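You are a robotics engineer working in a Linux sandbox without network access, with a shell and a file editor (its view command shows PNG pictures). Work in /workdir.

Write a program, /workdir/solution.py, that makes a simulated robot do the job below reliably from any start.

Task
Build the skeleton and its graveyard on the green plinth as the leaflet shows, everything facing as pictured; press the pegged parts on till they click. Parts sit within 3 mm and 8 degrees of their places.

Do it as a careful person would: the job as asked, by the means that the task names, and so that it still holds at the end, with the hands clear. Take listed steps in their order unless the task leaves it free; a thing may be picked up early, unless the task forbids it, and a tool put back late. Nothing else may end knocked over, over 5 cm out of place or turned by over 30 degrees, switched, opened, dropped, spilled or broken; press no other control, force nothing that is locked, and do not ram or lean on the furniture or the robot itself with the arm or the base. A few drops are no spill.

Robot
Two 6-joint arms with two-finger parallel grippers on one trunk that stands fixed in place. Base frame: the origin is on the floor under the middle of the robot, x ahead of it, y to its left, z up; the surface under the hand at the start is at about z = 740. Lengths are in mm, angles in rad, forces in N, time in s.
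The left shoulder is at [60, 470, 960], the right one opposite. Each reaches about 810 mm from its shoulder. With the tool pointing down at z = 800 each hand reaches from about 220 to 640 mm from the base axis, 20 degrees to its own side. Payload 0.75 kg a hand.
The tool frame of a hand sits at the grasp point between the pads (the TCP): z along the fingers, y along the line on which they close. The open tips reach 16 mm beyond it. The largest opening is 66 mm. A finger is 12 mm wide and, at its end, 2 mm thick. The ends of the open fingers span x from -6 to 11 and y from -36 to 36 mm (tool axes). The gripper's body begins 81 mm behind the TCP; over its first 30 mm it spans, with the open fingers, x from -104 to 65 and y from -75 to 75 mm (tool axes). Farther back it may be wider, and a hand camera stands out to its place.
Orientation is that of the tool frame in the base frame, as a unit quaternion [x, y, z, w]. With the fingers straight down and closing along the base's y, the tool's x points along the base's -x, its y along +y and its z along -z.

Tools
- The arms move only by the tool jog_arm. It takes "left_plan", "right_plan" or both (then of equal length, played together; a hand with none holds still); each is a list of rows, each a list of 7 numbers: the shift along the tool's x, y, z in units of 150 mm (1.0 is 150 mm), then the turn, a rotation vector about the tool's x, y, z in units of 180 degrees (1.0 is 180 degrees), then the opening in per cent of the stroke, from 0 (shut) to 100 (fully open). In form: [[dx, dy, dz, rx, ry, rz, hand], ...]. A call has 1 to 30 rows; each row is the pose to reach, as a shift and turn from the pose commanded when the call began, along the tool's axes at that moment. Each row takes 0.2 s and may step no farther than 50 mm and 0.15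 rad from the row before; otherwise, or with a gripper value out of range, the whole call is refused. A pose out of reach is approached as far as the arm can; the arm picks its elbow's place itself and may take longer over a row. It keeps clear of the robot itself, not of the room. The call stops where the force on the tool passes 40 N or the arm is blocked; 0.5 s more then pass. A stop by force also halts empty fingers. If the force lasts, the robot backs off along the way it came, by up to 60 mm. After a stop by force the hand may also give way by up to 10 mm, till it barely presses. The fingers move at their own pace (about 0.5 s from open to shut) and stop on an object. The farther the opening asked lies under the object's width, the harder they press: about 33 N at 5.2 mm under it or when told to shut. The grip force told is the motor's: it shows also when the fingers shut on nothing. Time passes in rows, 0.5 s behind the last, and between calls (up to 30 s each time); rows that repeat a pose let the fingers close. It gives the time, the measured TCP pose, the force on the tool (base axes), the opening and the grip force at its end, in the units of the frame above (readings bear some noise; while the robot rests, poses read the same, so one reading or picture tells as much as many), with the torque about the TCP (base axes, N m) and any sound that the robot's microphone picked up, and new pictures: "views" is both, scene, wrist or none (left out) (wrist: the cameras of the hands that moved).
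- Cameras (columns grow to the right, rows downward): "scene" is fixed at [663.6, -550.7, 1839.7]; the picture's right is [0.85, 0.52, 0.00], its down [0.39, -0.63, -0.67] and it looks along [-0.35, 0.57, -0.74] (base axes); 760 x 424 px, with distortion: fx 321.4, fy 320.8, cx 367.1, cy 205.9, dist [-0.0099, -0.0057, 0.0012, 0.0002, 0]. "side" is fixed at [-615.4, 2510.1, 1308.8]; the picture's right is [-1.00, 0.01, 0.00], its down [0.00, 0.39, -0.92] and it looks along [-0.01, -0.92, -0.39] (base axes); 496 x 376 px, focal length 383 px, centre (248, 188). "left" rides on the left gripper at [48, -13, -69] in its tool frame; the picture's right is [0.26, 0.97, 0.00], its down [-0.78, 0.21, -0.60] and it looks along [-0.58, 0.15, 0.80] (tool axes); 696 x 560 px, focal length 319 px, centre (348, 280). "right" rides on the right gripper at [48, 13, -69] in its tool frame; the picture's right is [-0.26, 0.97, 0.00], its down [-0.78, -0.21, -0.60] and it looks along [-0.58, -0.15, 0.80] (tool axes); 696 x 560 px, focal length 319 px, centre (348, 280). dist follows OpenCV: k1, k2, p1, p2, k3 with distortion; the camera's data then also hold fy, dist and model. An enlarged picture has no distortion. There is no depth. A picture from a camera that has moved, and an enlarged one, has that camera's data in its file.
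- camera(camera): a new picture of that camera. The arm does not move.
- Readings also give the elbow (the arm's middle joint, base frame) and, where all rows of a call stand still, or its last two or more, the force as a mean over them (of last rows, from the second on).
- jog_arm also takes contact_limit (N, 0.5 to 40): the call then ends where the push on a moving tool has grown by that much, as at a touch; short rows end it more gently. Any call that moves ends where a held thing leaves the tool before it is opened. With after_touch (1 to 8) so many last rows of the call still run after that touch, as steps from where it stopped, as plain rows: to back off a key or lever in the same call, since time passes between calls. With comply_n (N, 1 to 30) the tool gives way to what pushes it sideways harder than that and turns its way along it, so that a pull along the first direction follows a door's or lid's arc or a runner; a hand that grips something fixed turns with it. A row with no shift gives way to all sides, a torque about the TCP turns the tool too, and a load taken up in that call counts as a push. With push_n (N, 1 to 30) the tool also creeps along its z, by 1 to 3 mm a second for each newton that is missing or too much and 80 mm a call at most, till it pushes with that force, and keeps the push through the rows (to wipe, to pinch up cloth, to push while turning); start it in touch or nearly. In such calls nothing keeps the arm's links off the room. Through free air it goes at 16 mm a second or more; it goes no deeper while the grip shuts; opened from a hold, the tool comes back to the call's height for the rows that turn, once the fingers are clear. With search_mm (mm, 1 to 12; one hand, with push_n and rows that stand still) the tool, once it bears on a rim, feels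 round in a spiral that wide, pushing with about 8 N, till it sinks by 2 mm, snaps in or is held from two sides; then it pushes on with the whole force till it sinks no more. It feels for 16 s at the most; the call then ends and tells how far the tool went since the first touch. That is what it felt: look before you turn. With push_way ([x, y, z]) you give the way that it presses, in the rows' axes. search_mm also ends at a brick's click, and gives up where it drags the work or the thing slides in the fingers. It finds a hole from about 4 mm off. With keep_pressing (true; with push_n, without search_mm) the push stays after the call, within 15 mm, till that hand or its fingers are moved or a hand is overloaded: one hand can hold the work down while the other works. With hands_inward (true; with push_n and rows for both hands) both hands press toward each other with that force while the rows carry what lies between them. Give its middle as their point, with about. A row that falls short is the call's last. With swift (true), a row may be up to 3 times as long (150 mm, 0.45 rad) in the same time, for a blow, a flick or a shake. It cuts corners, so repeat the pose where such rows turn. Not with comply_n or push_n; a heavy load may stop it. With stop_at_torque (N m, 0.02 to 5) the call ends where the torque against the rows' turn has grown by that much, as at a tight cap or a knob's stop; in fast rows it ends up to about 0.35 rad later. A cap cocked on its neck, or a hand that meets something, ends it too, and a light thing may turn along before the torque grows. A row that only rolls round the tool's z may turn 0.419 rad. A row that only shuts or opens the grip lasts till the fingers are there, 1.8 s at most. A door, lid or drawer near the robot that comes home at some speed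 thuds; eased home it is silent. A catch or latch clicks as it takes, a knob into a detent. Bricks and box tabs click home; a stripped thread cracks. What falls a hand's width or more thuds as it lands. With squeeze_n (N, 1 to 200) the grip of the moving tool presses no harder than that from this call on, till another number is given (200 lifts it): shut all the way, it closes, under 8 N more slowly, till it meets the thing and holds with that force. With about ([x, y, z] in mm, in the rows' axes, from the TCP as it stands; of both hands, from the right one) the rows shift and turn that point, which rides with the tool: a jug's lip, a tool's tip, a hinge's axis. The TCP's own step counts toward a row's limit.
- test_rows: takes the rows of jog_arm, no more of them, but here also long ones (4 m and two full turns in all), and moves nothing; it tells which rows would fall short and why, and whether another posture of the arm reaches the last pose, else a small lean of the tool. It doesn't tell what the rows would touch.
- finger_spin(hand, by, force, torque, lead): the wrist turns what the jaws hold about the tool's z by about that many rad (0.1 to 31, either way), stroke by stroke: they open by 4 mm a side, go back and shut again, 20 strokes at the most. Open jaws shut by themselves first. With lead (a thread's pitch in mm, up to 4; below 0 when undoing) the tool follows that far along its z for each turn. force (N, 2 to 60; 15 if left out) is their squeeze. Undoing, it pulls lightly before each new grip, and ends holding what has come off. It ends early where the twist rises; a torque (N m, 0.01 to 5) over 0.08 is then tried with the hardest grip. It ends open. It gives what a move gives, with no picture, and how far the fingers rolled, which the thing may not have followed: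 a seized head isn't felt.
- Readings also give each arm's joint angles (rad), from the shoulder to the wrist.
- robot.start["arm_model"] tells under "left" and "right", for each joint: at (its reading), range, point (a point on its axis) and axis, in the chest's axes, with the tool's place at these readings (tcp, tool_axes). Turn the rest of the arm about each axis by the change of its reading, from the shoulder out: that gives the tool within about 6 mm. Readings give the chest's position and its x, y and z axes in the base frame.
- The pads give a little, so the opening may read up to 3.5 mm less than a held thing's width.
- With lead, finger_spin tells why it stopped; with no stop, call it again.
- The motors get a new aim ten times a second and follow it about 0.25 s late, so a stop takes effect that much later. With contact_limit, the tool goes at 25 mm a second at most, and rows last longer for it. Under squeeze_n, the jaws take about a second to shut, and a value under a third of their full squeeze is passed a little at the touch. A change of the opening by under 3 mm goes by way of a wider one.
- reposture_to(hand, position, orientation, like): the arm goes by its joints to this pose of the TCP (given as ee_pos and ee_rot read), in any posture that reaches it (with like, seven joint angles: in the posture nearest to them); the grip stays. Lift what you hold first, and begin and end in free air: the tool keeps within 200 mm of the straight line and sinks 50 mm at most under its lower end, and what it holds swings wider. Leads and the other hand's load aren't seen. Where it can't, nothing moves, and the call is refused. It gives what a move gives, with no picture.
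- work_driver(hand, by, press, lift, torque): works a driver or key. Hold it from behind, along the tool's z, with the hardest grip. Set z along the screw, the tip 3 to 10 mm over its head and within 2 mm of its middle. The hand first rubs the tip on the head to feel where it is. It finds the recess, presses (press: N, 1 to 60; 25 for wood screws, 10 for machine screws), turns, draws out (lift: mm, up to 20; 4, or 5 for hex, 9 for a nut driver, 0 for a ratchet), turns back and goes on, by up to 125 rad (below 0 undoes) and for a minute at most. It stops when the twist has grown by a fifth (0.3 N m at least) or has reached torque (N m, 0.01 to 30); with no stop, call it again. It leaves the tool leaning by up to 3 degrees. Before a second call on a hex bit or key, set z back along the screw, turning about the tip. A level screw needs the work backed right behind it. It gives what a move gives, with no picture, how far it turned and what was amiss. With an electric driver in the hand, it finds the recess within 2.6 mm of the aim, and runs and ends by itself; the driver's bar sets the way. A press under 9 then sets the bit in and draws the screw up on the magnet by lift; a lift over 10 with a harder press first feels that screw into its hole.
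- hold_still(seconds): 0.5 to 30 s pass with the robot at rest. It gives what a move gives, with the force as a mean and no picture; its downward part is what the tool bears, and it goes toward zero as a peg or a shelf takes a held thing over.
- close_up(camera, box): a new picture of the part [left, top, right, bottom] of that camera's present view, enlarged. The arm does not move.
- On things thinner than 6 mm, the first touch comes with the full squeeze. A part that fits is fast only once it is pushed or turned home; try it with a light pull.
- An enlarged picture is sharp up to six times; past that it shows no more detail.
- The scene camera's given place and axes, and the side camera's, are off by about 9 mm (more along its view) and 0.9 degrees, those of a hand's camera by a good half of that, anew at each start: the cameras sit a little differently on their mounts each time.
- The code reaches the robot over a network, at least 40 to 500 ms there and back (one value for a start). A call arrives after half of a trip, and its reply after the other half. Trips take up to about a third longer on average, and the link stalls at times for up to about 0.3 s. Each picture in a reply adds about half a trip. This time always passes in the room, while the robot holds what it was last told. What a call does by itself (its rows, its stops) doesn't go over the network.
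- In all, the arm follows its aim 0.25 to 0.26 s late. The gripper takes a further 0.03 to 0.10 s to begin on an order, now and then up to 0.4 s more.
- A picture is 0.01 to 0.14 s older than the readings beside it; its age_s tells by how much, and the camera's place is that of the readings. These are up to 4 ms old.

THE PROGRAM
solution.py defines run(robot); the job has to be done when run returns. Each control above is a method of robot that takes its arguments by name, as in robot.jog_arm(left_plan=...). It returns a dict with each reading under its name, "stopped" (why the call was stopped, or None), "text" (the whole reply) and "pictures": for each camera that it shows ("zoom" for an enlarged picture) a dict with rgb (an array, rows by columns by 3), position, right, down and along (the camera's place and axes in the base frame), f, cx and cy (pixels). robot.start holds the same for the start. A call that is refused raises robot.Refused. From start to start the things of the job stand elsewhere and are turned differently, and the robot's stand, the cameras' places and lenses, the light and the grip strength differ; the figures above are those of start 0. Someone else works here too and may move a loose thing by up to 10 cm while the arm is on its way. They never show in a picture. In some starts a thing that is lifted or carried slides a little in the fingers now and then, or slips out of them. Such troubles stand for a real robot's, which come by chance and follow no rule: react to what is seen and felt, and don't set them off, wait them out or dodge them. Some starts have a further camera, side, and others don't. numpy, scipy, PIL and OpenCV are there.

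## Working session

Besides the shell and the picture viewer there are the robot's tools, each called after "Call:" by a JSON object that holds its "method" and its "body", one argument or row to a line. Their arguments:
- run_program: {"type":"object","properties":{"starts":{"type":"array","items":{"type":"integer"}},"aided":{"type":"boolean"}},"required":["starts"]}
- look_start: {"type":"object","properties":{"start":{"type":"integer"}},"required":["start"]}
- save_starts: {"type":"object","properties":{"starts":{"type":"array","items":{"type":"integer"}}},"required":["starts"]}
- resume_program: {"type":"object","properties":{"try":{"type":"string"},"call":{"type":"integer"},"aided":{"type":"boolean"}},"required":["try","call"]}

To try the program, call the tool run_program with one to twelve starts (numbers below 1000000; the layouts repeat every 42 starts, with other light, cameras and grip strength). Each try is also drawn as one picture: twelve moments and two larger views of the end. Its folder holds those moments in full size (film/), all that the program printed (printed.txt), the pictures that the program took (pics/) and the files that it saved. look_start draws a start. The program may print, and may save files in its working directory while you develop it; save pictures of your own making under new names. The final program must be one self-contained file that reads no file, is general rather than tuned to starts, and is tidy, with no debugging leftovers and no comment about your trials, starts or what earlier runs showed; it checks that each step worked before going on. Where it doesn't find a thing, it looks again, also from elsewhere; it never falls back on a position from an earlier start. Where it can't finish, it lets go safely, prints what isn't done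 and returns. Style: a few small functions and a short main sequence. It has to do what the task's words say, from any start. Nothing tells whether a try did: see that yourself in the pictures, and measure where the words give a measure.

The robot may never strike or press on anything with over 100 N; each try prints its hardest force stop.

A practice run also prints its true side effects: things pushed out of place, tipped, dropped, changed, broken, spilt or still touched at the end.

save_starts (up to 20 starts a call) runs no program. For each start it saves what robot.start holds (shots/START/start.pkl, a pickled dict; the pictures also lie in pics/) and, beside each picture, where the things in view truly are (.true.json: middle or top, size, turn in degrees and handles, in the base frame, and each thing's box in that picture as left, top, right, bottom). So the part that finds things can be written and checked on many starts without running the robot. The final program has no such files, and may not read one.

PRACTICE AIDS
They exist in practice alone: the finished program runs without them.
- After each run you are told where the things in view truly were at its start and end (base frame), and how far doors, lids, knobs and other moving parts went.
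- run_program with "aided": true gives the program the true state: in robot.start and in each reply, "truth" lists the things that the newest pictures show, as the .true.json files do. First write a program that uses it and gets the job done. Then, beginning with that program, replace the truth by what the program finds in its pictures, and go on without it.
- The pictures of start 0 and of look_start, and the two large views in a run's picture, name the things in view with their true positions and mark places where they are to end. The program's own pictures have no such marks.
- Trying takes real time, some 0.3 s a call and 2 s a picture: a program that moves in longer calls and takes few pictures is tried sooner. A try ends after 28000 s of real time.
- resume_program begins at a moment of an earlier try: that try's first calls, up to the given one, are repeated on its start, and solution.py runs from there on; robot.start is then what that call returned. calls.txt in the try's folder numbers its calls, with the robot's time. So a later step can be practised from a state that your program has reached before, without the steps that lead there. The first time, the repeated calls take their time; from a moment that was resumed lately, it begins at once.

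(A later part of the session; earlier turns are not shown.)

Call:
{"method": "run_program", "body": {
  "starts": [17,19,15,9,22,14,31,29,27,28,23,25],
  "aided": true
}}

```text
start 17: the program ran to its end; ended at 825 s after 430 calls; force stops 0; side effects: none; picture: runs/037_start17/film.png
truly, at the start (base frame, mm): graveyard plinth middle [404.0, -114.0, 771.0], turned 89.0 degrees; gravestone middle [486.0, -260.0, 776.0], turned -90.0 degrees; grave cross middle [486.0, -336.0, 779.0], turned -90.0 degrees; picket fence middle [431.0, -260.0, 766.0], turned -90.0 degrees; picket fence middle [431.0, -336.0, 766.0], turned -90.0 degrees; toy candle middle [388.0, -298.0, 770.0], turned -90.0 degrees; leg bone middle [464.0, 169.0, 767.0], turned 180.0 degrees; arm bone middle [465.0, 93.0, 768.0], turned 180.0 degrees; leg bone middle [464.0, 131.0, 767.0], turned 180.0 degrees; arm bone middle [465.0, 55.0, 768.0], turned 180.0 degrees; grinning pumpkin middle [547.0, -400.0, 755.0], turned 153.0 degrees; pelvis middle [233.0, 121.0, 753.0], turned -18.0 degrees; backbone middle [447.0, 234.0, 758.0], turned 10.0 degrees; ribcage middle [270.0, 192.0, 765.0], turned 31.0 degrees; grinning skull middle [377.0, 68.0, 773.0], turned -107.0 degrees; top hat middle [274.0, -169.0, 753.0], turned -91.0 degrees
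truly, at the end (base frame, mm): graveyard plinth middle [317.0, -3.0, 771.0], turned -90.0 degrees; gravestone middle [359.0, 63.0, 777.0], turned -90.0 degrees; grave cross middle [486.0, -336.0, 779.0], turned -90.0 degrees; picket fence middle [431.0, -260.0, 766.0], turned -90.0 degrees; picket fence middle [431.0, -336.0, 766.0], turned -90.0 degrees; toy candle middle [388.0, -298.0, 770.0], turned -90.0 degrees; leg bone middle [464.0, 169.0, 767.0], turned 180.0 degrees; arm bone middle [465.0, 93.0, 768.0], turned 180.0 degrees; leg bone middle [464.0, 131.0, 767.0], turned 180.0 degrees; arm bone middle [465.0, 55.0, 768.0], turned 180.0 degrees; grinning pumpkin middle [311.0, 63.0, 768.0], turned -90.0 degrees; raven middle [359.0, 60.0, 822.0], turned -91.0 degrees; backbone middle [447.0, 234.0, 758.0], turned 10.0 degrees; ribcage middle [270.0, 192.0, 765.0], turned 31.0 degrees; grinning skull middle [371.0, 155.0, 773.0], turned -91.0 degrees; top hat middle [274.0, -169.0, 753.0], turned -91.0 degrees
real 1534

start 19: the program ran to its end; ended at 934 s after 442 calls; force stops 0; side effects: none; picture: runs/037_start19/film.png
truly, at the start (base frame, mm): graveyard plinth middle [405.0, -118.0, 771.0], turned -81.0 degrees; gravestone middle [486.0, -260.0, 776.0], turned -90.0 degrees; grave cross middle [486.0, -336.0, 779.0], turned -90.0 degrees; picket fence middle [431.0, -260.0, 766.0], turned -90.0 degrees; picket fence middle [431.0, -336.0, 766.0], turned -90.0 degrees; toy candle middle [388.0, -298.0, 770.0], turned -90.0 degrees; leg bone middle [464.0, 169.0, 767.0], turned 180.0 degrees; arm bone middle [465.0, 93.0, 768.0], turned 180.0 degrees; leg bone middle [464.0, 131.0, 767.0], turned 180.0 degrees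; arm bone middle [465.0, 55.0, 768.0], turned 180.0 degrees; grinning pumpkin middle [301.0, -413.0, 755.0], turned 108.0 degrees; raven middle [198.0, -145.0, 757.0], turned -144.0 degrees; pelvis middle [366.0, 31.0, 753.0], turned 73.0 degrees; backbone middle [409.0, 201.0, 758.0], turned 178.0 degrees; ribcage middle [267.0, 94.0, 765.0], turned -104.0 degrees; grinning skull middle [539.0, -105.0, 773.0], turned -37.0 degrees
truly, at the end (base frame, mm): graveyard plinth middle [312.0, 0.0, 771.0], turned -89.0 degrees; gravestone middle [353.0, 66.0, 777.0], turned -89.0 degrees; grave cross middle [486.0, -336.0, 779.0], turned -90.0 degrees; picket fence middle [431.0, -260.0, 766.0], turned -90.0 degrees; picket fence middle [431.0, -336.0, 766.0], turned -90.0 degrees; toy candle middle [388.0, -298.0, 770.0], turned -90.0 degrees; leg bone middle [464.0, 169.0, 767.0], turned 180.0 degrees; arm bone middle [465.0, 93.0, 768.0], turned 180.0 degrees; leg bone middle [464.0, 131.0, 767.0], turned 180.0 degrees; arm bone middle [465.0, 55.0, 768.0], turned 180.0 degrees; grinning pumpkin middle [301.0, -413.0, 755.0], turned 108.0 degrees; raven middle [353.0, 63.0, 822.0], turned -89.0 degrees; pelvis middle [285.0, -205.0, 753.0], turned -90.0 degrees; backbone middle [409.0, 201.0, 758.0], turned 178.0 degrees; ribcage middle [292.0, 158.0, 765.0], turned -91.0 degrees; grinning skull middle [539.0, -105.0, 773.0], turned -37.0 degrees
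real 1969

start 15: the program ran to its end; ended at 1257 s after 511 calls; force stops 0; side effects: none; picture: runs/037_start15/film.png
truly, at the start (base frame, mm): graveyard plinth middle [397.0, -74.0, 771.0], turned -92.0 degrees; gravestone middle [486.0, -260.0, 776.0], turned -90.0 degrees; grave cross middle [486.0, -336.0, 779.0], turned -90.0 degrees; picket fence middle [431.0, -260.0, 766.0], turned -90.0 degrees; picket fence middle [431.0, -336.0, 766.0], turned -90.0 degrees; toy candle middle [388.0, -298.0, 770.0], turned -90.0 degrees; leg bone middle [464.0, 169.0, 767.0], turned 180.0 degrees; arm bone middle [465.0, 93.0, 768.0], turned 180.0 degrees; leg bone middle [464.0, 131.0, 767.0], turned 180.0 degrees; arm bone middle [465.0, 55.0, 768.0], turned 180.0 degrees; grinning pumpkin middle [256.0, -49.0, 755.0], turned 104.0 degrees; raven middle [534.0, -73.0, 757.0], turned -116.0 degrees; pelvis middle [258.0, -121.0, 753.0], turned -115.0 degrees; backbone middle [608.0, 198.0, 758.0], turned -74.0 degrees; ribcage middle [272.0, 101.0, 765.0], turned 112.0 degrees; grinning skull middle [365.0, 192.0, 773.0], turned 152.0 degrees
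truly, at the end (base frame, mm): graveyard plinth middle [308.0, 0.0, 771.0], turned -90.0 degrees; gravestone middle [486.0, -260.0, 776.0], turned -90.0 degrees; grave cross middle [486.0, -336.0, 779.0], turned -90.0 degrees; picket fence middle [431.0, -260.0, 766.0], turned -90.0 degrees; picket fence middle [431.0, -336.0, 766.0], turned -90.0 degrees; toy candle middle [388.0, -298.0, 770.0], turned -90.0 degrees; leg bone middle [464.0, 169.0, 767.0], turned 180.0 degrees; arm bone middle [465.0, 93.0, 768.0], turned 180.0 degrees; leg bone middle [464.0, 132.0, 767.0], turned 178.0 degrees; arm bone middle [465.0, 55.0, 768.0], turned 180.0 degrees; grinning pumpkin middle [282.0, -199.0, 755.0], turned -109.0 degrees; raven middle [461.0, -119.0, 757.0], turned -91.0 degrees; pelvis middle [334.0, 0.0, 807.0], turned 90.0 degrees; backbone middle [571.0, -33.0, 758.0], turned 124.0 degrees; ribcage middle [282.0, 155.0, 765.0], turned -91.0 degrees; grinning skull middle [365.0, 192.0, 773.0], turned 152.0 degrees
FAILED backbone Trouble('no hand can get at the backbone')
real 2879

start 9: the program ran to its end; ended at 2027 s after 1186 calls; force stops 2, the hardest at 40 N; side effects: sp leg7 was pushed out of place; sp leg7 is still touched; sk leg1 is still touched; picture: runs/037_start9/film.png
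truly, at the start (base frame, mm): graveyard plinth middle [443.0, -93.0, 771.0], turned -25.0 degrees; gravestone middle [486.0, -260.0, 776.0], turned -90.0 degrees; grave cross middle [486.0, -336.0, 779.0], turned -90.0 degrees; picket fence middle [431.0, -260.0, 766.0], turned -90.0 degrees; picket fence middle [431.0, -336.0, 766.0], turned -90.0 degrees; toy candle middle [388.0, -298.0, 770.0], turned -90.0 degrees; leg bone middle [464.0, 169.0, 767.0], turned 180.0 degrees; arm bone middle [465.0, 93.0, 768.0], turned 180.0 degrees; leg bone middle [464.0, 131.0, 767.0], turned 180.0 degrees; arm bone middle [465.0, 55.0, 768.0], turned 180.0 degrees; grinning pumpkin middle [592.0, -378.0, 755.0], turned 115.0 degrees; raven middle [551.0, -272.0, 757.0], turned -140.0 degrees; pelvis middle [374.0, 163.0, 753.0], turned -29.0 degrees; backbone middle [539.0, 96.0, 758.0], turned -35.0 degrees; ribcage middle [273.0, -7.0, 765.0], turned 56.0 degrees; grinning skull middle [371.0, 69.0, 773.0], turned 138.0 degrees
truly, at the end (base frame, mm): graveyard plinth middle [311.0, 26.0, 771.0], turned -87.0 degrees; gravestone middle [486.0, -260.0, 776.0], turned -90.0 degrees; grave cross middle [470.0, -311.0, 756.0], turned -67.0 degrees; picket fence middle [506.0, -22.0, 763.0], turned -174.0 degrees; picket fence middle [429.0, -336.0, 766.0], turned -90.0 degrees; toy candle middle [388.0, -298.0, 770.0], turned -90.0 degrees; leg bone middle [464.0, 169.0, 767.0], turned -180.0 degrees; arm bone middle [465.0, 93.0, 768.0], turned 180.0 degrees; leg bone middle [464.0, 131.0, 767.0], turned -180.0 degrees; arm bone middle [465.0, 55.0, 768.0], turned 180.0 degrees; grinning pumpkin middle [592.0, -378.0, 755.0], turned 115.0 degrees; raven middle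 [551.0, -272.0, 757.0], turned -140.0 degrees; pelvis middle [374.0, 163.0, 753.0], turned -29.0 degrees; backbone middle [539.0, 96.0, 758.0], turned -35.0 degrees; ribcage middle [285.0, -309.0, 765.0], turned 91.0 degrees; grinning skull middle [274.0, 161.0, 773.0], turned -91.0 degrees
FAILED fence Trouble('the fence stands otherwise than was thought')
FAILED cross Trouble('the cross would not go in')
FAILED Trouble('stopped in row 28 (left hand): the force on the tool passed its limit at 40 N (the readings are from after the stop); the commanded pose is now the measured one')
real 4016

start 22: the program ran to its end; ended at 2053 s after 725 calls; force stops 0; side effects: none; picture: runs/037_start22/film.png
truly, at the start (base frame, mm): graveyard plinth middle [376.0, -114.0, 771.0], turned 103.0 degrees; gravestone middle [486.0, -260.0, 776.0], turned -90.0 degrees; grave cross middle [486.0, -336.0, 779.0], turned -90.0 degrees; picket fence middle [431.0, -260.0, 766.0], turned -90.0 degrees; picket fence middle [431.0, -336.0, 766.0], turned -90.0 degrees; toy candle middle [388.0, -298.0, 770.0], turned -90.0 degrees; leg bone middle [464.0, 169.0, 767.0], turned 180.0 degrees; arm bone middle [465.0, 93.0, 768.0], turned 180.0 degrees; leg bone middle [464.0, 131.0, 767.0], turned 180.0 degrees; arm bone middle [465.0, 55.0, 768.0], turned 180.0 degrees; grinning pumpkin middle [253.0, -238.0, 755.0], turned 151.0 degrees; raven middle [243.0, -98.0, 757.0], turned 175.0 degrees; pelvis middle [374.0, 57.0, 753.0], turned 1.0 degrees; backbone middle [491.0, -87.0, 758.0], turned -134.0 degrees; ribcage middle [273.0, 75.0, 765.0], turned -51.0 degrees; grinning skull middle [386.0, 160.0, 773.0], turned 167.0 degrees
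truly, at the end (base frame, mm): graveyard plinth middle [310.0, 3.0, 771.0], turned -90.0 degrees; gravestone middle [486.0, -260.0, 776.0], turned -90.0 degrees; grave cross middle [486.0, -336.0, 779.0], turned -90.0 degrees; picket fence middle [434.0, -260.0, 766.0], turned -90.0 degrees; picket fence middle [431.0, -336.0, 766.0], turned -90.0 degrees; toy candle middle [303.0, -63.0, 771.0], turned -41.0 degrees; leg bone middle [464.0, 170.0, 767.0], turned 178.0 degrees; arm bone middle [465.0, 93.0, 768.0], turned 180.0 degrees; leg bone middle [365.0, 283.0, 744.0], turned 163.0 degrees; arm bone middle [465.0, 55.0, 768.0], turned 180.0 degrees; grinning pumpkin middle [253.0, -238.0, 755.0], turned 151.0 degrees; raven middle [519.0, -158.0, 757.0], turned -90.0 degrees; pelvis middle [299.0, 162.0, 753.0], turned 89.0 degrees; backbone middle [491.0, -87.0, 758.0], turned -134.0 degrees; ribcage middle [318.0, -324.0, 765.0], turned 90.0 degrees; grinning skull middle [386.0, 160.0, 773.0], turned 167.0 degrees
FAILED leg Trouble('the leg stands otherwise than was thought')
real 4043

start 14: the program ran to its end; ended at 1184 s after 608 calls; force stops 0; side effects: none; picture: runs/037_start14/film.png
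truly, at the start (base frame, mm): graveyard plinth middle [457.0, -106.0, 771.0], turned -104.0 degrees; gravestone middle [536.0, -260.0, 776.0], turned -90.0 degrees; grave cross middle [536.0, -336.0, 779.0], turned -90.0 degrees; picket fence middle [481.0, -260.0, 766.0], turned -90.0 degrees; picket fence middle [481.0, -336.0, 766.0], turned -90.0 degrees; toy candle middle [438.0, -298.0, 770.0], turned -90.0 degrees; leg bone middle [514.0, 169.0, 767.0], turned 180.0 degrees; arm bone middle [515.0, 93.0, 768.0], turned 180.0 degrees; leg bone middle [514.0, 131.0, 767.0], turned 180.0 degrees; arm bone middle [515.0, 55.0, 768.0], turned 180.0 degrees; grinning pumpkin middle [314.0, -201.0, 755.0], turned 176.0 degrees; raven middle [294.0, -393.0, 757.0], turned 46.0 degrees; pelvis middle [342.0, 116.0, 753.0], turned 86.0 degrees; backbone middle [344.0, 168.0, 758.0], turned -1.0 degrees; ribcage middle [274.0, 214.0, 765.0], turned 66.0 degrees; grinning skull middle [405.0, 52.0, 773.0], turned 126.0 degrees
truly, at the end (base frame, mm): graveyard plinth middle [304.0, 6.0, 771.0], turned -90.0 degrees; gravestone middle [536.0, -260.0, 776.0], turned -90.0 degrees; grave cross middle [536.0, -336.0, 779.0], turned -90.0 degrees; picket fence middle [481.0, -260.0, 766.0], turned -90.0 degrees; picket fence middle [481.0, -336.0, 766.0], turned -90.0 degrees; toy candle middle [438.0, -298.0, 770.0], turned -90.0 degrees; leg bone middle [514.0, 169.0, 767.0], turned 180.0 degrees; arm bone middle [515.0, 93.0, 768.0], turned 180.0 degrees; leg bone middle [514.0, 131.0, 767.0], turned 180.0 degrees; arm bone middle [515.0, 55.0, 768.0], turned 180.0 degrees; grinning pumpkin middle [314.0, -201.0, 755.0], turned 176.0 degrees; raven middle [294.0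, -393.0, 757.0], turned 46.0 degrees; pelvis middle [330.0, 6.0, 807.0], turned -90.0 degrees; backbone middle [330.0, 6.0, 829.0], turned -91.0 degrees; ribcage middle [330.0, 6.0, 865.0], turned -90.0 degrees; grinning skull middle [331.0, 6.0, 917.0], turned -91.0 degrees
real 2291

start 31: the program ran to its end; ended at 4054 s after 2048 calls; force stops 0; side effects: none; picture: runs/037_start31/film.png
truly, at the start (base frame, mm): graveyard plinth middle [427.0, -159.0, 771.0], turned 178.0 degrees; gravestone middle [486.0, -360.0, 776.0], turned -90.0 degrees; grave cross middle [486.0, -436.0, 779.0], turned -90.0 degrees; picket fence middle [431.0, -360.0, 766.0], turned -90.0 degrees; picket fence middle [431.0, -436.0, 766.0], turned -90.0 degrees; toy candle middle [388.0, -398.0, 770.0], turned -90.0 degrees; leg bone middle [464.0, 69.0, 767.0], turned 180.0 degrees; arm bone middle [465.0, -7.0, 768.0], turned 180.0 degrees; leg bone middle [464.0, 31.0, 767.0], turned 180.0 degrees; arm bone middle [465.0, -45.0, 768.0], turned 180.0 degrees; grinning pumpkin middle [277.0, -382.0, 755.0], turned -30.0 degrees; raven middle [262.0, -283.0, 757.0], turned 7.0 degrees; pelvis middle [537.0, -44.0, 753.0], turned -69.0 degrees; backbone middle [389.0, 9.0, 758.0], turned -174.0 degrees; ribcage middle [339.0, 113.0, 765.0], turned -141.0 degrees; grinning skull middle [312.0, -31.0, 773.0], turned -174.0 degrees
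truly, at the end (base frame, mm): graveyard plinth middle [427.0, -159.0, 771.0], turned 178.0 degrees; gravestone middle [486.0, -360.0, 776.0], turned -90.0 degrees; grave cross middle [486.0, -436.0, 779.0], turned -90.0 degrees; picket fence middle [431.0, -360.0, 766.0], turned -90.0 degrees; picket fence middle [431.0, -436.0, 766.0], turned -90.0 degrees; toy candle middle [388.0, -398.0, 770.0], turned -90.0 degrees; leg bone middle [464.0, 69.0, 767.0], turned 180.0 degrees; arm bone middle [465.0, -7.0, 768.0], turned 180.0 degrees; leg bone middle [464.0, 31.0, 767.0], turned 180.0 degrees; arm bone middle [465.0, -45.0, 768.0], turned 180.0 degrees; grinning pumpkin middle [277.0, -382.0, 755.0], turned -30.0 degrees; raven middle [262.0, -283.0, 757.0], turned 7.0 degrees; pelvis middle [537.0, -44.0, 753.0], turned -69.0 degrees; backbone middle [389.0, 9.0, 758.0], turned -174.0 degrees; ribcage middle [339.0, 113.0, 765.0], turned -141.0 degrees; grinning skull middle [312.0, -31.0, 773.0], turned -174.0 degrees
FAILED Trouble('the left camera does not make out the plinth')
real 4352

start 29: the program ran to its end; ended at 1005 s after 512 calls; force stops 0; side effects: none; picture: runs/037_start29/film.png
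truly, at the start (base frame, mm): graveyard plinth middle [400.0, -126.0, 771.0], turned 179.0 degrees; gravestone middle [486.0, -260.0, 776.0], turned -90.0 degrees; grave cross middle [486.0, -336.0, 779.0], turned -90.0 degrees; picket fence middle [431.0, -260.0, 766.0], turned -90.0 degrees; picket fence middle [431.0, -336.0, 766.0], turned -90.0 degrees; toy candle middle [388.0, -298.0, 770.0], turned -90.0 degrees; leg bone middle [464.0, 169.0, 767.0], turned 180.0 degrees; arm bone middle [465.0, 93.0, 768.0], turned 180.0 degrees; leg bone middle [464.0, 131.0, 767.0], turned -180.0 degrees; arm bone middle [465.0, 55.0, 768.0], turned 180.0 degrees; grinning pumpkin middle [280.0, -351.0, 755.0], turned 68.0 degrees; raven middle [334.0, 2.0, 757.0], turned 66.0 degrees; pelvis middle [535.0, 36.0, 753.0], turned -92.0 degrees; backbone middle [294.0, 197.0, 758.0], turned -107.0 degrees; ribcage middle [366.0, 115.0, 765.0], turned -170.0 degrees; grinning skull middle [398.0, 4.0, 773.0], turned 157.0 degrees
truly, at the end (base frame, mm): graveyard plinth middle [304.0, 6.0, 771.0], turned -90.0 degrees; gravestone middle [486.0, -260.0, 776.0], turned -90.0 degrees; grave cross middle [486.0, -336.0, 779.0], turned -90.0 degrees; picket fence middle [431.0, -260.0, 766.0], turned -90.0 degrees; picket fence middle [431.0, -336.0, 766.0], turned -90.0 degrees; toy candle middle [388.0, -298.0, 770.0], turned -90.0 degrees; leg bone middle [464.0, 169.0, 767.0], turned 180.0 degrees; arm bone middle [465.0, 93.0, 768.0], turned 180.0 degrees; leg bone middle [464.0, 131.0, 767.0], turned -180.0 degrees; arm bone middle [401.0, 18.0, 744.0], turned 116.0 degrees; grinning pumpkin middle [280.0, -351.0, 755.0], turned 68.0 degrees; raven middle [267.0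, -231.0, 757.0], turned -91.0 degrees; pelvis middle [330.0, 6.0, 807.0], turned 90.0 degrees; backbone middle [330.0, 6.0, 829.0], turned 180.0 degrees; ribcage middle [330.0, 6.0, 865.0], turned 89.0 degrees; grinning skull middle [322.0, -243.0, 773.0], turned -89.0 degrees
FAILED arm Trouble('no hand can get at the arm')
real 1606

start 27: the program ran to its end; ended at 3367 s after 3330 calls; force stops 0; side effects: none; picture: runs/037_start27/film.png
truly, at the start (base frame, mm): graveyard plinth middle [414.0, -112.0, 771.0], turned 172.0 degrees; gravestone middle [486.0, -260.0, 776.0], turned -90.0 degrees; grave cross middle [486.0, -336.0, 779.0], turned -90.0 degrees; picket fence middle [431.0, -260.0, 766.0], turned -90.0 degrees; picket fence middle [431.0, -336.0, 766.0], turned -90.0 degrees; toy candle middle [388.0, -298.0, 770.0], turned -90.0 degrees; leg bone middle [464.0, 169.0, 767.0], turned 180.0 degrees; arm bone middle [465.0, 93.0, 768.0], turned 180.0 degrees; leg bone middle [464.0, 131.0, 767.0], turned 180.0 degrees; arm bone middle [465.0, 55.0, 768.0], turned 180.0 degrees; grinning pumpkin middle [250.0, -320.0, 755.0], turned -21.0 degrees; raven middle [337.0, -385.0, 757.0], turned -117.0 degrees; pelvis middle [378.0, 41.0, 753.0], turned -121.0 degrees; backbone middle [330.0, 176.0, 758.0], turned 116.0 degrees; ribcage middle [252.0, 31.0, 765.0], turned -10.0 degrees; grinning skull middle [516.0, 239.0, 773.0], turned 27.0 degrees
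truly, at the end (base frame, mm): graveyard plinth middle [297.0, 1.0, 771.0], turned -88.0 degrees; gravestone middle [337.0, 69.0, 777.0], turned -88.0 degrees; grave cross middle [486.0, -336.0, 779.0], turned -90.0 degrees; picket fence middle [431.0, -260.0, 766.0], turned -90.0 degrees; picket fence middle [431.0, -336.0, 766.0], turned -90.0 degrees; toy candle middle [388.0, -298.0, 770.0], turned -90.0 degrees; leg bone middle [464.0, 169.0, 767.0], turned 180.0 degrees; arm bone middle [465.0, 93.0, 768.0], turned 180.0 degrees; leg bone middle [275.0, 17.0, 781.0], turned -180.0 degrees; arm bone middle [465.0, 55.0, 768.0], turned 180.0 degrees; grinning pumpkin middle [250.0, -320.0, 755.0], turned -21.0 degrees; raven middle [337.0, 66.0, 822.0], turned -87.0 degrees; pelvis middle [277.0, -148.0, 753.0], turned -179.0 degrees; backbone middle [451.0, -75.0, 758.0], turned 50.0 degrees; ribcage middle [294.0, -238.0, 765.0], turned 91.0 degrees; grinning skull middle [516.0, 239.0, 773.0], turned 27.0 degrees
real 5094

start 28: the program ran to its end; ended at 815 s after 406 calls; force stops 0; side effects: none; picture: runs/037_start28/film.png
truly, at the start (base frame, mm): graveyard plinth middle [475.0, -214.0, 771.0], turned -85.0 degrees; gravestone middle [536.0, -360.0, 776.0], turned -90.0 degrees; grave cross middle [536.0, -436.0, 779.0], turned -90.0 degrees; picket fence middle [481.0, -360.0, 766.0], turned -90.0 degrees; picket fence middle [481.0, -436.0, 766.0], turned -90.0 degrees; toy candle middle [438.0, -398.0, 770.0], turned -90.0 degrees; leg bone middle [514.0, 69.0, 767.0], turned 180.0 degrees; arm bone middle [515.0, -7.0, 768.0], turned 180.0 degrees; leg bone middle [514.0, 31.0, 767.0], turned 180.0 degrees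; arm bone middle [515.0, -45.0, 768.0], turned 180.0 degrees; grinning pumpkin middle [310.0, -317.0, 755.0], turned 127.0 degrees; raven middle [306.0, -234.0, 757.0], turned -128.0 degrees; pelvis middle [405.0, -3.0, 753.0], turned -28.0 degrees; backbone middle [240.0, 45.0, 758.0], turned -160.0 degrees; ribcage middle [315.0, -21.0, 765.0], turned -26.0 degrees; grinning skull middle [357.0, -144.0, 773.0], turned 98.0 degrees
truly, at the end (base frame, mm): graveyard plinth middle [307.0, -2.0, 771.0], turned -91.0 degrees; gravestone middle [536.0, -360.0, 776.0], turned -90.0 degrees; grave cross middle [536.0, -436.0, 779.0], turned -90.0 degrees; picket fence middle [397.0, -92.0, 743.0], turned 157.0 degrees; picket fence middle [481.0, -436.0, 766.0], turned -90.0 degrees; toy candle middle [300.0, -68.0, 771.0], turned 115.0 degrees; leg bone middle [514.0, 69.0, 767.0], turned 180.0 degrees; arm bone middle [515.0, -7.0, 768.0], turned 180.0 degrees; leg bone middle [514.0, 31.0, 767.0], turned 180.0 degrees; arm bone middle [515.0, -45.0, 768.0], turned 180.0 degrees; grinning pumpkin middle [310.0, -317.0, 755.0], turned 127.0 degrees; raven middle [306.0, -234.0, 757.0], turned -128.0 degrees; pelvis middle [514.0, -161.0, 753.0], turned 89.0 degrees; backbone middle [432.0, 84.0, 758.0], turned -1.0 degrees; ribcage middle [554.0, -254.0, 765.0], turned 89.0 degrees; grinning skull middle [406.0, -257.0, 773.0], turned -90.0 degrees
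FAILED fence Trouble('no hand can get at the fence')
real 1379

start 23: the program ran to its end; ended at 2907 s after 617 calls; force stops 0; side effects: none; picture: runs/037_start23/film.png
truly, at the start (base frame, mm): graveyard plinth middle [409.0, -81.0, 771.0], turned -85.0 degrees; gravestone middle [486.0, -260.0, 776.0], turned -90.0 degrees; grave cross middle [486.0, -336.0, 779.0], turned -90.0 degrees; picket fence middle [431.0, -260.0, 766.0], turned -90.0 degrees; picket fence middle [431.0, -336.0, 766.0], turned -90.0 degrees; toy candle middle [388.0, -298.0, 770.0], turned -90.0 degrees; leg bone middle [464.0, 169.0, 767.0], turned 180.0 degrees; arm bone middle [465.0, 93.0, 768.0], turned 180.0 degrees; leg bone middle [464.0, 131.0, 767.0], turned 180.0 degrees; arm bone middle [465.0, 55.0, 768.0], turned 180.0 degrees; grinning pumpkin middle [550.0, -344.0, 755.0], turned -180.0 degrees; raven middle [248.0, -333.0, 757.0], turned -50.0 degrees; pelvis middle [280.0, 113.0, 753.0], turned 77.0 degrees; backbone middle [270.0, 181.0, 758.0], turned -6.0 degrees; ribcage middle [375.0, 103.0, 765.0], turned -71.0 degrees; grinning skull middle [528.0, -125.0, 773.0], turned -24.0 degrees
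truly, at the end (base frame, mm): graveyard plinth middle [303.0, 1.0, 771.0], turned -90.0 degrees; gravestone middle [486.0, -260.0, 776.0], turned -90.0 degrees; grave cross middle [486.0, -336.0, 779.0], turned -90.0 degrees; picket fence middle [431.0, -260.0, 766.0], turned -90.0 degrees; picket fence middle [431.0, -336.0, 766.0], turned -90.0 degrees; toy candle middle [388.0, -298.0, 770.0], turned -90.0 degrees; leg bone middle [464.0, 169.0, 767.0], turned 180.0 degrees; leg bone middle [464.0, 131.0, 767.0], turned 180.0 degrees; arm bone middle [465.0, 55.0, 768.0], turned 180.0 degrees; grinning pumpkin middle [550.0, -344.0, 755.0], turned -180.0 degrees; pelvis middle [329.0, 1.0, 807.0], turned -91.0 degrees; backbone middle [329.0, 1.0, 829.0], turned -91.0 degrees; ribcage middle [329.0, 1.0, 865.0], turned -90.0 degrees; grinning skull middle [447.0, -75.0, 759.0], turned 2.0 degrees; top hat middle [307.0, -311.0, 753.0], turned -83.0 degrees; spider leg middle [338.0, 310.0, 772.0], turned -90.0 degrees
FAILED skull Trouble('no hand can get at the skull')
real 5482

start 25: the program ran to its end; ended at 4349 s after 1009 calls; force stops 0; side effects: none; picture: runs/037_start25/film.png
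truly, at the start (base frame, mm): graveyard plinth middle [380.0, -175.0, 771.0], turned -82.0 degrees; gravestone middle [486.0, -360.0, 776.0], turned -90.0 degrees; grave cross middle [486.0, -436.0, 779.0], turned -90.0 degrees; picket fence middle [431.0, -360.0, 766.0], turned -90.0 degrees; picket fence middle [431.0, -436.0, 766.0], turned -90.0 degrees; toy candle middle [388.0, -398.0, 770.0], turned -90.0 degrees; leg bone middle [464.0, 69.0, 767.0], turned 180.0 degrees; arm bone middle [465.0, -7.0, 768.0], turned 180.0 degrees; leg bone middle [464.0, 31.0, 767.0], turned 180.0 degrees; arm bone middle [465.0, -45.0, 768.0], turned 180.0 degrees; grinning pumpkin middle [301.0, -363.0, 755.0], turned -36.0 degrees; raven middle [237.0, -246.0, 757.0], turned -13.0 degrees; pelvis middle [377.0, 80.0, 753.0], turned -167.0 degrees; backbone middle [286.0, 169.0, 758.0], turned -57.0 degrees; ribcage middle [248.0, 34.0, 765.0], turned -80.0 degrees; grinning skull middle [375.0, -24.0, 773.0], turned -101.0 degrees
truly, at the end (base frame, mm): graveyard plinth middle [311.0, -2.0, 771.0], turned -90.0 degrees; gravestone middle [486.0, -360.0, 776.0], turned -90.0 degrees; grave cross middle [455.0, -510.0, 744.0], turned -19.0 degrees; picket fence middle [431.0, -360.0, 766.0], turned -90.0 degrees; picket fence middle [431.0, -436.0, 766.0], turned -90.0 degrees; toy candle middle [388.0, -398.0, 770.0], turned -90.0 degrees; leg bone middle [464.0, 69.0, 767.0], turned 180.0 degrees; arm bone middle [465.0, -7.0, 768.0], turned 180.0 degrees; leg bone middle [464.0, 31.0, 767.0], turned 180.0 degrees; arm bone middle [465.0, -45.0, 768.0], turned 180.0 degrees; grinning pumpkin middle [327.0, -232.0, 752.0], turned -11.0 degrees; raven middle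 [532.0, -295.0, 757.0], turned -90.0 degrees; pelvis middle [288.0, -465.0, 753.0], turned 88.0 degrees; backbone middle [196.0, 206.0, 758.0], turned -56.0 degrees; ribcage middle [508.0, -134.0, 765.0], turned 90.0 degrees; grinning skull middle [333.0, -440.0, 773.0], turned -90.0 degrees
FAILED cross Trouble('the cross stands otherwise than was thought')
FAILED pumpkin Trouble('no hand can get at the pumpkin')
real 7783
```

```bash
cd /workdir; head -60 runs/037_start31/out.txt | cut -c1-200
```

```text
mount left 0.91 [ 3.9  4.9 -0.3 -0.   0.   0. ]
mount right 0.68 [ 9.1  8.6  6.3  0.  -0.   0. ]
gauge right 0.84 True 0.95 [ 432.8 -157.4  740.1   -0.    -0.  -179.8]
gauge right 0.37 False 0.95 [ 396.1 -206.   767.8   -2.9   -2.1  176.5]
gauge right 0.88 True 33.04 [ 415.  -159.9  740.2    0.2    0.1  179.2]
gauge right 0.81 True 31.29 [ 388.4 -130.8  739.1    0.1    0.  -174.6]
gauge right 0.85 False 73.86 [ 392.5 -141.2  734.6   -3.5   -4.4 -175. ]
gauge right 0.85 True 32.64 [ 365.2 -106.9  740.6   -0.2   -0.5 -170.9]
gauge right 0.88 False 66.31 [ 359.2 -113.7  740.    -3.6   -1.4 -171.3]
gauge right 0.83 False 132.02 [ 361.8 -114.4  739.6    2.    -1.5 -171.5]
gauge right 0.9 True 34.97 [ 370.2 -116.7  741.7   -0.    -0.1 -172. ]
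gauge right 0.86 True 25.15 [ 372.4 -116.9  742.    -0.4    0.5 -172.4]
gauge right 0.83 False 250.55 [ 382.3 -134.1  740.2    3.9   -3.2 -173.9]
gauge right 0.79 False 54.39 [ 376.7 -117.2  740.6   -1.2    0.6 -172.6]
gauge right 0.83 False 127.89 [ 361.1 -117.2  730.6    0.9   -1.3 -172.4]
gauge right 0.84 False 162.3 [ 373.8 -128.7  737.4   -3.5   -2.9 -172.6]
gauge right 0.84 False 74.57 [ 380.3 -121.2  740.1   -0.1   -0.1 -172.9]
gauge right 0.86 False 88.75 [ 373.6 -124.8  735.6   -0.6   -2.3 -172.4]
gauge left 0.79 False 89.81 [ 436.8 -160.   739.4   -7.7   -3.4  173. ]
gauge left 0.78 False 80.54 [ 435.  -161.9  742.5   -7.5   -3.9  172.8]
gauge left 0.82 False 121.9 [ 437.6 -154.4  727.    -7.4   -2.3  174.4]
gauge left 0.79 False 101.81 [ 436.3 -158.2  736.7   -8.1   -3.5  173.2]
gauge left 0.83 False 123.21 [ 436.4 -154.1  724.8   -7.7   -2.   174.6]
gauge left 0.78 False 100.71 [ 432.7 -160.5  737.8   -7.9   -3.4  172.8]
gauge left 0.82 False 110.4 [ 443.3 -160.   737.6   -7.2   -2.3  173.9]
gauge left 0.82 False 108.31 [ 438.8 -152.3  728.7   -7.8   -3.   174. ]
gauge left 0.8 False 70.1 [ 433.9 -166.4  745.9   -6.3   -4.3  172.9]
gauge left 0.79 False 87.05 [ 431.7 -162.6  740.8   -7.8   -3.8  172.6]
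gauge left 0.77 False 108.46 [ 431.9 -158.4  735.5   -8.2   -3.4  172.9]
gauge left 0.81 False 119.83 [ 431.  -160.3  737.5   -7.8   -3.6  172.8]
gauge left 0.85 False 152.01 [ 433.2 -156.1  726.    -8.    -2.1  174.3]
gauge left 0.76 False 105.21 [ 437.6 -157.2  734.5   -9.    -3.3  173.5]
gauge left 0.81 False 65.24 [ 442.6 -160.5  745.5   -7.7   -3.6  173.1]
gauge left 0.86 False 133.06 [ 435.6 -155.6  731.1   -8.2   -2.9  173.8]
TROUBLE Trouble('the left camera does not make out the plinth')
mount left 0.91 [ 3.9  4.9 -0.3 -0.   0.   0. ]
mount right 0.68 [ 9.1  8.6  6.3  0.  -0.   0. ]
gauge right 0.84 True 15.87 [ 373.  -122.1  739.7   -2.3   -0.2 -172.1]
gauge right 0.79 False 206.24 [ 375.6 -138.7  729.     1.    -4.4 -173.2]
gauge right 0.82 False 91.86 [ 373.4 -118.2  746.3    1.7    0.4 -172.6]
gauge right 0.83 False 53.37 [ 372.3 -117.9  736.7    1.2   -0.4 -172.6]
gauge right 0.84 True 31.37 [ 377.8 -118.1  740.8    0.    -0.5 -172.7]
gauge right 0.8 False 88.54 [ 374.1 -126.4  735.6   -3.3   -1.3 -172.8]
gauge right 0.83 True 33.38 [ 382.5 -115.9  740.2   -0.4    0.3 -173.2]
gauge right 0.86 False 197.12 [ 383.7 -129.5  737.6    2.4   -2.1 -173.9]
gauge right 0.83 False 97.07 [ 373.6 -118.3  742.    -1.8    0.4 -173.2]
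gauge right 0.84 False 113.72 [ 386.1 -124.7  738.8    1.     0.1 -173.5]
gauge right 0.86 False 125.9 [ 380.9 -124.2  738.4   -2.4   -2.9 -173.1]
gauge right 0.87 True 34.49 [ 381.9 -118.   739.5    0.6   -0.6 -173.2]
gauge right 0.9 True 32.39 [ 383.8 -115.2  741.6   -0.4   -0.  -173.3]
gauge right 0.84 False 56.64 [ 379.5 -116.3  738.6   -1.9   -1.3 -173. ]
gauge right 0.8 True 18.87 [ 379.6 -113.7  741.5   -0.1    0.3 -173.3]
gauge right 0.79 False 326.45 [ 387.2 -133.2  740.2    2.8   -1.9 -174.4]
gauge left 0.77 False 74.82 [ 439.3 -164.6  739.4   -6.6   -1.8  173.9]
gauge left 0.79 False 75.57 [ 433.2 -164.9  741.8   -8.    -3.1  172.9]
gauge left 0.78 False 69.24 [ 431.4 -167.5  745.    -7.9   -3.4  172.7]
gauge left 0.78 False 84.74 [ 433.6 -162.2  739.5   -8.3   -3.2  173.2]
gauge left 0.81 False 92.82 [ 432.  -155.6  726.7   -7.5   -2.1  174.1]
gauge left 0.82 False 90.31 [ 433.4 -156.   728.6   -7.3   -2.2  173.8]
gauge left 0.78 False 101.43 [ 434.5 -164.3  738.4   -6.9   -1.8  173.3]
```

```bash
cd /workdir; for s in 17 19 14 15; do echo == $s; grep -v "^    \|gauge\|^  measure\|^  sighted\|^mount\|^  watch\|^  lock" runs/037_start$s/out.txt | sed -n '/DROP/,$p' | cut -c1-190 | head -70; done
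```

```text
== 17
DROP at [ 449.6 -177.1  863.2]
TROUBLE Trouble('the pumpkin slipped out')
  sight [ 446.5 -177.7] 0.82 6.32 92.0 [ 0. -0. -1.]
found again pumpkin None [ 451.  -176.5  754.6] [-0. -0. -1.]
  plan pumpkin right cost 0.01 lean 0.0 0.0 w 33 from [ 451.  -176.5] goal [ 453.1 -176.9  740.2   -0.    -0.   -90. ]
  locate pumpkin 0.79 5.18 [ 1.2  0.5 -0.2  0.   0.2 -1. ]
  width 32.6 33 [-0.3  0.  -0.8]
  set down [-0.7  0.6 -0.1  0.2  0.1  0.1]
  plan pumpkin right cost 11.05 lean 40.0 40.0 w 33 from [ 453.1 -176.9] goal [304.6  60.  753.   -0.   -0.  -90.1]
  locate pumpkin 0.57 5.92 [-3.1  0.8 -0.5 -0.5 -0.   0.6]
  width 32.6 33 [ 0.1 -0.  -0.9]
  check left 0.68 0.74 114.61 0.48 [-0.6  1.2  0.7  0.6  0.1  0.4]
== 19
DROP at [ 482.5 -209.9  885.8]
TROUBLE Trouble('the gravestone slipped out')
  sight [ 481.1 -119.7] 0.72 7.88 127.98 [-1. -0.  0.]
  sight [ 485.2 -181.9] 0.71 7.88 125.89 [-1. -0.  0.]
  sight [ 535.3 -137.1] 0.49 8.58 61.98 [ 0. -0.  1.]
  sight [373.9 -85.4] 0.55 7.64 75.17 [ 1. -0. -0.]
  sight [ 491.5 -238.1] 0.5 7.82 61.76 [-0.1 -1.  -0. ]
  sight [ 599.7 -134.4] 0.47 8.18 53.56 [-0.6 -0.   0.8]
  sight [595.3 -51.9] 0.37 5.52 13.92 [ 0.  1. -0.]
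  sight [503.9  42.7] 0.39 8.73 31.94 [-0. -0.  1.]
  sight [ 371.4 -237.2] 0.5 8.89 67.59 [-1.  -0.1  0. ]
  sight [596.8  -6.3] 0.39 9.19 30.42 [0. 0. 1.]
  sight [468.1 126.2] 0.43 7.03 34.42 [-0.9  0.1  0.4]
  sight [ 371.9 -351.7] 0.42 8.66 40.53 [-0.  -1.  -0.1]
  sight [ 539.8 -374.3] 0.48 5.28 35.78 [ 0. -1.  0.]
found again gravestone None [ 482.3 -148.8  759. ] [-1.  0.  0.]
  handover gravestone right 3.88 1.26 w 8 angle 140.0 at [440. 160. 950.]
  locate gravestone 0.6 8.6 [ 2.8  0.1 -1.3 -0.1 -1.5 -0.4]
  width 7.0 8 [-1.8  0.  -2.4]
  handover gravestone right 0 1.26 w 8 angle 139.89 at [440. 160. 950.]
  locate held gravestone 0.6 5.97 [ 1.  -1.7 -1.6  0.3  0.2  0.1]
  width 7.0 8 [-0.1  0.   0.4]
  check right 0.67 0.83 157.36 0.4 [-1.6 -0.6 -1.  -0.1 -0.1 -0.8]
===== RAVEN call 360 real 1841
   refused row 15: the arm would meet the robot's body; short by 4.0 mm and 0.0 r
   refused row 17: the arm would meet the robot's body; short by 11.0 mm and 0.0 
   refused row 18: the arm would meet the robot's body; short by 12.0 mm and 0.0 
  plan raven right cost 6.62 lean 10.0 10.0 w 11 from [ 196.8 -143.2] goal [ 345.  -153.8  740.    -0.    -0.   -90. ]
  locate raven 0.62 3.77 [-0.9  0.2  1.   0.7  0.2 -0.6]
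  width 11.3 11 [ 0.2  0.  -0.2]
  set down [-0.1  0.2  1.1 -0.1 -0.1  0.3]
  plan raven right cost 2.04 lean 15.0 15.0 w 15 from [ 345.  -153.8] goal [348.5  70.8 805.    0.    0.  -89.1]
  locate raven 0.68 4.5 [-1.1 -1.7 -0.1  0.2  0.1  1. ]
  width 14.0 15 [-0.3  0.   0.1]
  check left 0.69 0.64 106.28 0.34 [ 1.7 -0.2 -1.4 -0.2 -0.1  0.7]
== 14
DROP at [319.8 109.1 899.7]
TROUBLE Trouble('the ribcage slipped out')
  sight [350.1  86.9] 0.23 7.79 -28.23 [-0.7 -0.  -0.7]
  sight [302.9  69.9] 0.26 8.38 -18.53 [-0.1  1.   0.1]
  sight [342.5  56.6] 0.24 5.39 -17.49 [-0.1  1.  -0. ]
  sight [310.9  34. ] 0.43 5.12 35.43 [-0.1  1.   0.1]
  sight [317.    9.9] 0.28 8.96 -8.38 [-0.1  1.  -0. ]
  sight [249.3  97.4] 0.22 11.89 -50.65 [-0.1  1.  -0. ]
  sight [317.6 -25.1] 0.29 8.93 -4.34 [-0.  1.  0.]
  sight [205.4  99.8] 0.21 10.44 -46.05 [-0.7 -0.  -0.7]
  sight [206.4 138.7] 0.22 11.24 -45.59 [-0.6  0.  -0.8]
  sight [244.6 195.1] 0.14 8.09 -67.89 [-0.2 -0.   1. ]
  sight [206.2   5.5] 0.23 10.97 -37.6 [-0.1  1.  -0. ]
  sight [303.2 -58.6] 0.15 3.51 -26.79 [-0.1  1.  -0. ]
  sight [208.  205.1] 0.21 13.12 -63.34 [-0.1  1.   0.1]
  sight [253.6 -82. ] 0.25 14.26 -38.11 [-0.1  1.  -0. ]
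  sight [323.6 316.3] 0.72 4.53 98.33 [-0.1  1.   0.1]
found again ribcage None [342.1 325.5 756.4] [-0.1  1.  -0. ]
   refused row 30: the arm would meet the robot's body; short by 4.0 mm and 0.0 r
   refused row 30: the arm would meet the robot's body; short by 4.0 mm and 0.0 r
   refused row 30: the arm would meet the robot's body; short by 4.0 mm and 0.0 r
   refused row 30: the arm would meet the robot's body; short by 4.0 mm and 0.0 r
   refused row 30: the arm would meet the robot's body; short by 4.0 mm and 0.0 r
   refused row 30: the arm would meet the robot's body; short by 4.0 mm and 0.0 r
   refused row 30: the arm would meet the robot's body; short by 4.0 mm and 0.0 r
   refused row 30: the arm would meet the robot's body; short by 4.0 mm and 0.0 r
   refused row 30: the arm would meet the robot's body; short by 4.0 mm and 0.0 r
   refused row 30: the arm would meet the robot's body; short by 4.0 mm and 0.0 r
   refused row 30: the arm would meet the robot's body; short by 4.0 mm and 0.0 r
   refused row 30: the arm would meet the robot's body; short by 4.0 mm and 0.0 r
   refused row 30: the arm would meet the robot's body; short by 4.0 mm and 0.0 r
   refused row 30: the arm would meet the robot's body; short by 4.0 mm and 0.0 r
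   refused row 30: the arm would meet the robot's body; short by 4.0 mm and 0.0 r
   refused row 30: the arm would meet the robot's body; short by 4.0 mm and 0.0 r
   refused row 30: the arm would meet the robot's body; short by 4.0 mm and 0.0 r
   refused row 30: the arm would meet the robot's body; short by 4.0 mm and 0.0 r
   refused row 30: the arm would meet the robot's body; short by 4.0 mm and 0.0 r
   refused row 30: the arm would meet the robot's body; short by 4.0 mm and 0.0 r
   refused row 30: the arm would meet the robot's body; short by 4.0 mm and 0.0 r
   refused row 30: the arm would meet the robot's body; short by 4.0 mm and 0.0 r
   refused row 30: the arm would meet the robot's body; short by 4.0 mm and 0.0 r
   refused row 30: the arm would meet the robot's body; short by 4.0 mm and 0.0 r
   refused row 30: the arm would meet the robot's body; short by 4.0 mm and 0.0 r
   refused row 30: the arm would meet the robot's body; short by 4.0 mm and 0.0 r
   refused row 30: the arm would meet the robot's body; short by 4.0 mm and 0.0 r
   refused row 30: the arm would meet the robot's body; short by 4.0 mm and 0.0 r
   refused row 30: the arm would meet the robot's body; short by 4.0 mm and 0.0 r
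   refused row 30: the arm would meet the robot's body; short by 4.0 mm and 0.0 r
  handover ribcage left 9.35 0.0 w 19 angle 105.0 at [440.   0. 890.]
  locate ribcage 0.58 8.51 [ 0.2 -1.6 -1.1 -6.3 -0.5 -0.7]
  width 17.8 19 [-0.1 -0.  -0.9]
  handover ribcage left 0 0.0 w 19 angle 104.84 at [350. 160. 950.]
  locate held ribcage 0.71 10.23 [0.  1.  2.9 1.7 1.3 1.1]
  width 31.1 33 [ 0.1  0.  -1. ]
  set down [-0.8  0.5  0.3  0.1  0.  -0.1]
  plan ribcage right cost 0.0 lean 0.0 0.0 w 33 from [464.6 -86.4] goal [335.    2.3 839.3   0.    0.  -89.8]
  locate ribcage 0.77 10.77 [-0.5 -0.4 -0.4 -0.1  0.  -0.1]
  width 31.3 33 [ 0.5  0.  -0.1]
  check left 0.48 0.59 559.26 0.57 [ 0.1  0.   0.6  0.5 -0.2 -0.3]
===== SKULL call 517 real 2019
  plan skull left cost 0.0 lean 0.0 0.0 w 39 from [437.4  65.8] goal [335.3   2.2 883.3   0.    0.  -89.9]
  locate skull 0.64 5.0 [-0.3 -1.9  2.5 -0.5  0.5 -0.9]
  width 38.9 39 [-0.5  0.  -0.2]
DROP at [437.5  64.2 864.1]
TROUBLE Trouble('the skull slipped out')
  sight [450.3  59.4] 0.77 5.65 121.37 [ 0.  0. -1.]
found again skull None [435.5  67.6 772.6] [ 0. -0. -1.]
  plan skull left cost 0.0 lean 0.0 0.0 w 39 from [436.1  67.6] goal [335.3   2.2 883.3   0.    0.  -89.9]
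  locate skull 0.63 5.12 [ 0.8 -0.   2.7 -0.4  0.5 -0.1]
  width 38.9 39 [0.3 0.  0.8]
== 15
DROP at [ 354.8 -162.8  873.1]
TROUBLE Trouble('the pelvis slipped out')
  sight [ 352.4 -162.4] 0.8 8.57 132.01 [-0. -0. -1.]
found again pelvis None [ 353.1 -162.9  753.6] [ 0. -0. -1.]
  plan pelvis right cost 0.25 lean 0.0 0.0 w 18 from [ 353.1 -162.9] goal [336.    0.  793.3   0.    0.  -90. ]
  locate pelvis 0.67 7.94 [-0.6  0.8  0.8 -0.6 -0.1 -0. ]
  width 18.0 18 [-0.3  0.   0.5]
  check left 0.71 0.66 139.34 0.34 [-1.2 -0.   0.1 -0.1 -0.  -0. ]
===== BACKBONE call 314 real 1090
  plan backbone left cost 3.71 lean 20.0 20.0 w 20 from [364.9 166.3] goal [ 337.     0.5  810.3   -0.    -0.  -180. ]
  locate backbone 0.0 0.0 [-12.   20.5   0.    0.    0.    0. ]
TROUBLE Lost(backbone)
  sight [303.9  65.6] 0.27 3.83 -2.48 [-0.2 -0.5 -0.8]
  sight [254.7  85. ] 0.33 6.89 4.56 [ 0.5  0.2 -0.8]
  sight [314.  27.] 0.45 5.41 18.44 [-0.2  0.2 -1. ]
  sight [194.5 199.5] 0.25 8.05 -8.49 [ 0.5  0.3 -0.8]
  sight [319.1 -29.4] 0.45 5.39 17.85 [ 0.5  0.2 -0.8]
  sight [339.2 -53. ] 0.0 0.0 -inf [ 0.5  0.3 -0.8]
  sight [303.3 -62.8] 0.14 0.73 -2.69 [-0.2  0.2 -1. ]
  sight [350.3 -78.7] 0.2 2.87 -6.62 [0.5 0.9 0. ]
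  sight [253.  -82.5] 0.24 8.7 -12.39 [ 0.5  0.2 -0.8]
  sight [393.9 198.6] 0.36 3.73 5.23 [-0.2 -0.5 -0.8]
  sight [380.3 286.1] 0.31 8.74 1.51 [-0.2  0.2 -1. ]
  sight [424.1 274.7] 0.27 8.36 -5.1 [-0.2  0.2 -0.9]
  sight [337.7 288. ] 0.35 9.48 9.86 [ 0.5  0.2 -0.8]
  sight [508.5 182.5] 0.3 1.5 -0.01 [ 0.5  0.3 -0.8]
  sight [349.  315.2] 0.33 8.91 6.85 [-0.2 -0.6 -0.8]
  sight [465.5 277.3] 0.26 8.04 -7.44 [-0.2  0.2 -1. ]
  sight [543.8 197.6] 0.24 4.01 -5.28 [ 0.5  0.3 -0.8]
  sight [466.1 330.1] 0.32 7.8 2.72 [-0.2 -0.5 -0.8]
  sight [509.3  37.7] 0.43 0.39 1.13 [-0.2  0.2 -1. ]
  sight [585.4 111.2] 0.27 4.88 -3.89 [ 0.  0. -1.]
  sight [613.1 191.5] 0.68 7.3 62.64 [ 0. -0. -1.]
found again backbone None [609.1 199.7 758. ] [-0. -0. -1.]
  plan backbone left cost 20.9 lean 30.0 30.0 w 20 from [609.1 199.7] goal [430.4 -53.5 740.    0.    0.  -45. ]
  locate backbone 0.65 6.68 [ 1.6 -0.2  0.1  0.2 -0.1 -0.9]
  width 17.9 20 [ 0.2 -0.  -0.5]
DROP at [468.9 119.9 893.6]
TROUBLE Trouble('the backbone slipped out')
  sight [393.9 198.6] 0.37 4.19 6.93 [-0.2 -0.5 -0.8]
  sight [508.6  38.5] 0.48 0.63 2.6 [-0.2  0.2 -1. ]
  sight [508.1 181.6] 0.65 0.99 7.96 [ 0.5  0.2 -0.8]
  sight [424.3 275.9] 0.27 8.44 -5.71 [ 0.5  0.3 -0.8]
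  sight [543.7 199.3] 0.24 6.99 -10.01 [-0.2 -0.6 -0.8]
  sight [344.9 273.6] 0.32 9.17 3.14 [-0.2  0.3 -0.9]
  sight [381.7 283.8] 0.31 8.81 2.75 [-0.2  0.2 -1. ]
  sight [465.1 276.3] 0.25 7.97 -8.21 [-0.2  0.2 -1. ]
  sight [586.4 110.2] 0.28 7.46 -4.24 [ 0.5  0.3 -0.8]
  sight [571.3 -19.8] 0.44 7.3 23.8 [ 0.6  0.3 -0.8]
  sight [348.6 315. ] 0.33 8.54 6.32 [-0.2 -0.5 -0.8]
  sight [465.4 329.9] 0.32 7.82 2.86 [-0.2 -0.5 -0.8]
  sight [301.9  65.9] 0.27 5.15 -3.1 [ 0.5  0.3 -0.8]
  sight [312.8  24.9] 0.45 5.47 18.2 [-0.2  0.2 -0.9]
  sight [255.7  84.5] 0.33 6.71 4.39 [ 0.5  0.2 -0.8]
  sight [318.5 -28.6] 0.48 5.52 22.03 [-0.2  0.2 -1. ]
  sight [338.9 -52.4] 0.0 0.0 -inf [ 0.5  0.3 -0.8]
  sight [350.2 -78.4] 0.19 2.91 -7.04 [ 0.5  0.9 -0. ]
  sight [302.9 -62.7] 0.3 3.58 0.35 [ 0.2 -1.   0. ]
  sight [194.6 200.2] 0.25 8.06 -8.98 [ 0.5  0.3 -0.8]
  sight [253.3 -82.3] 0.34 5.35 4.97 [-0.  0.  1.]
  sight [351.1  78.3] 0.18 2.62 -6.94 [ 0.5  0.9 -0. ]
  sight [338.8  53.4] 0.0 0.0 -inf [-0.2 -0.5 -0.8]
  sight [287.  103.1] 0.4 6.15 14.47 [-0.2 -0.5 -0.8]
  sight [ 199.2 -377.8] 0.22 8.11 -15.35 [0.5 0.9 0. ]
  sight [ 379.3 -239.9] 0.28 8.45 -3.72 [-0.2  0.2 -0.9]
  sight [ 445. -245.] 0.34 7.37 6.15 [-0.2 -0.5 -0.8]
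  sight [ 610.7 -175. ] 0.5 6.41 29.86 [ 0.5  0.2 -0.8]
  sight [ 502.2 -236.9] 0.62 1.15 8.42 [-0.2  0.2 -1. ]
  sight [ 379.5 -353.6] 0.24 8.76 -11.8 [-0.2 -0.6 -0.8]
  sight [ 572.  -372.7] 0.42 5.03 13.26 [ 0.5  0.3 -0.8]
```

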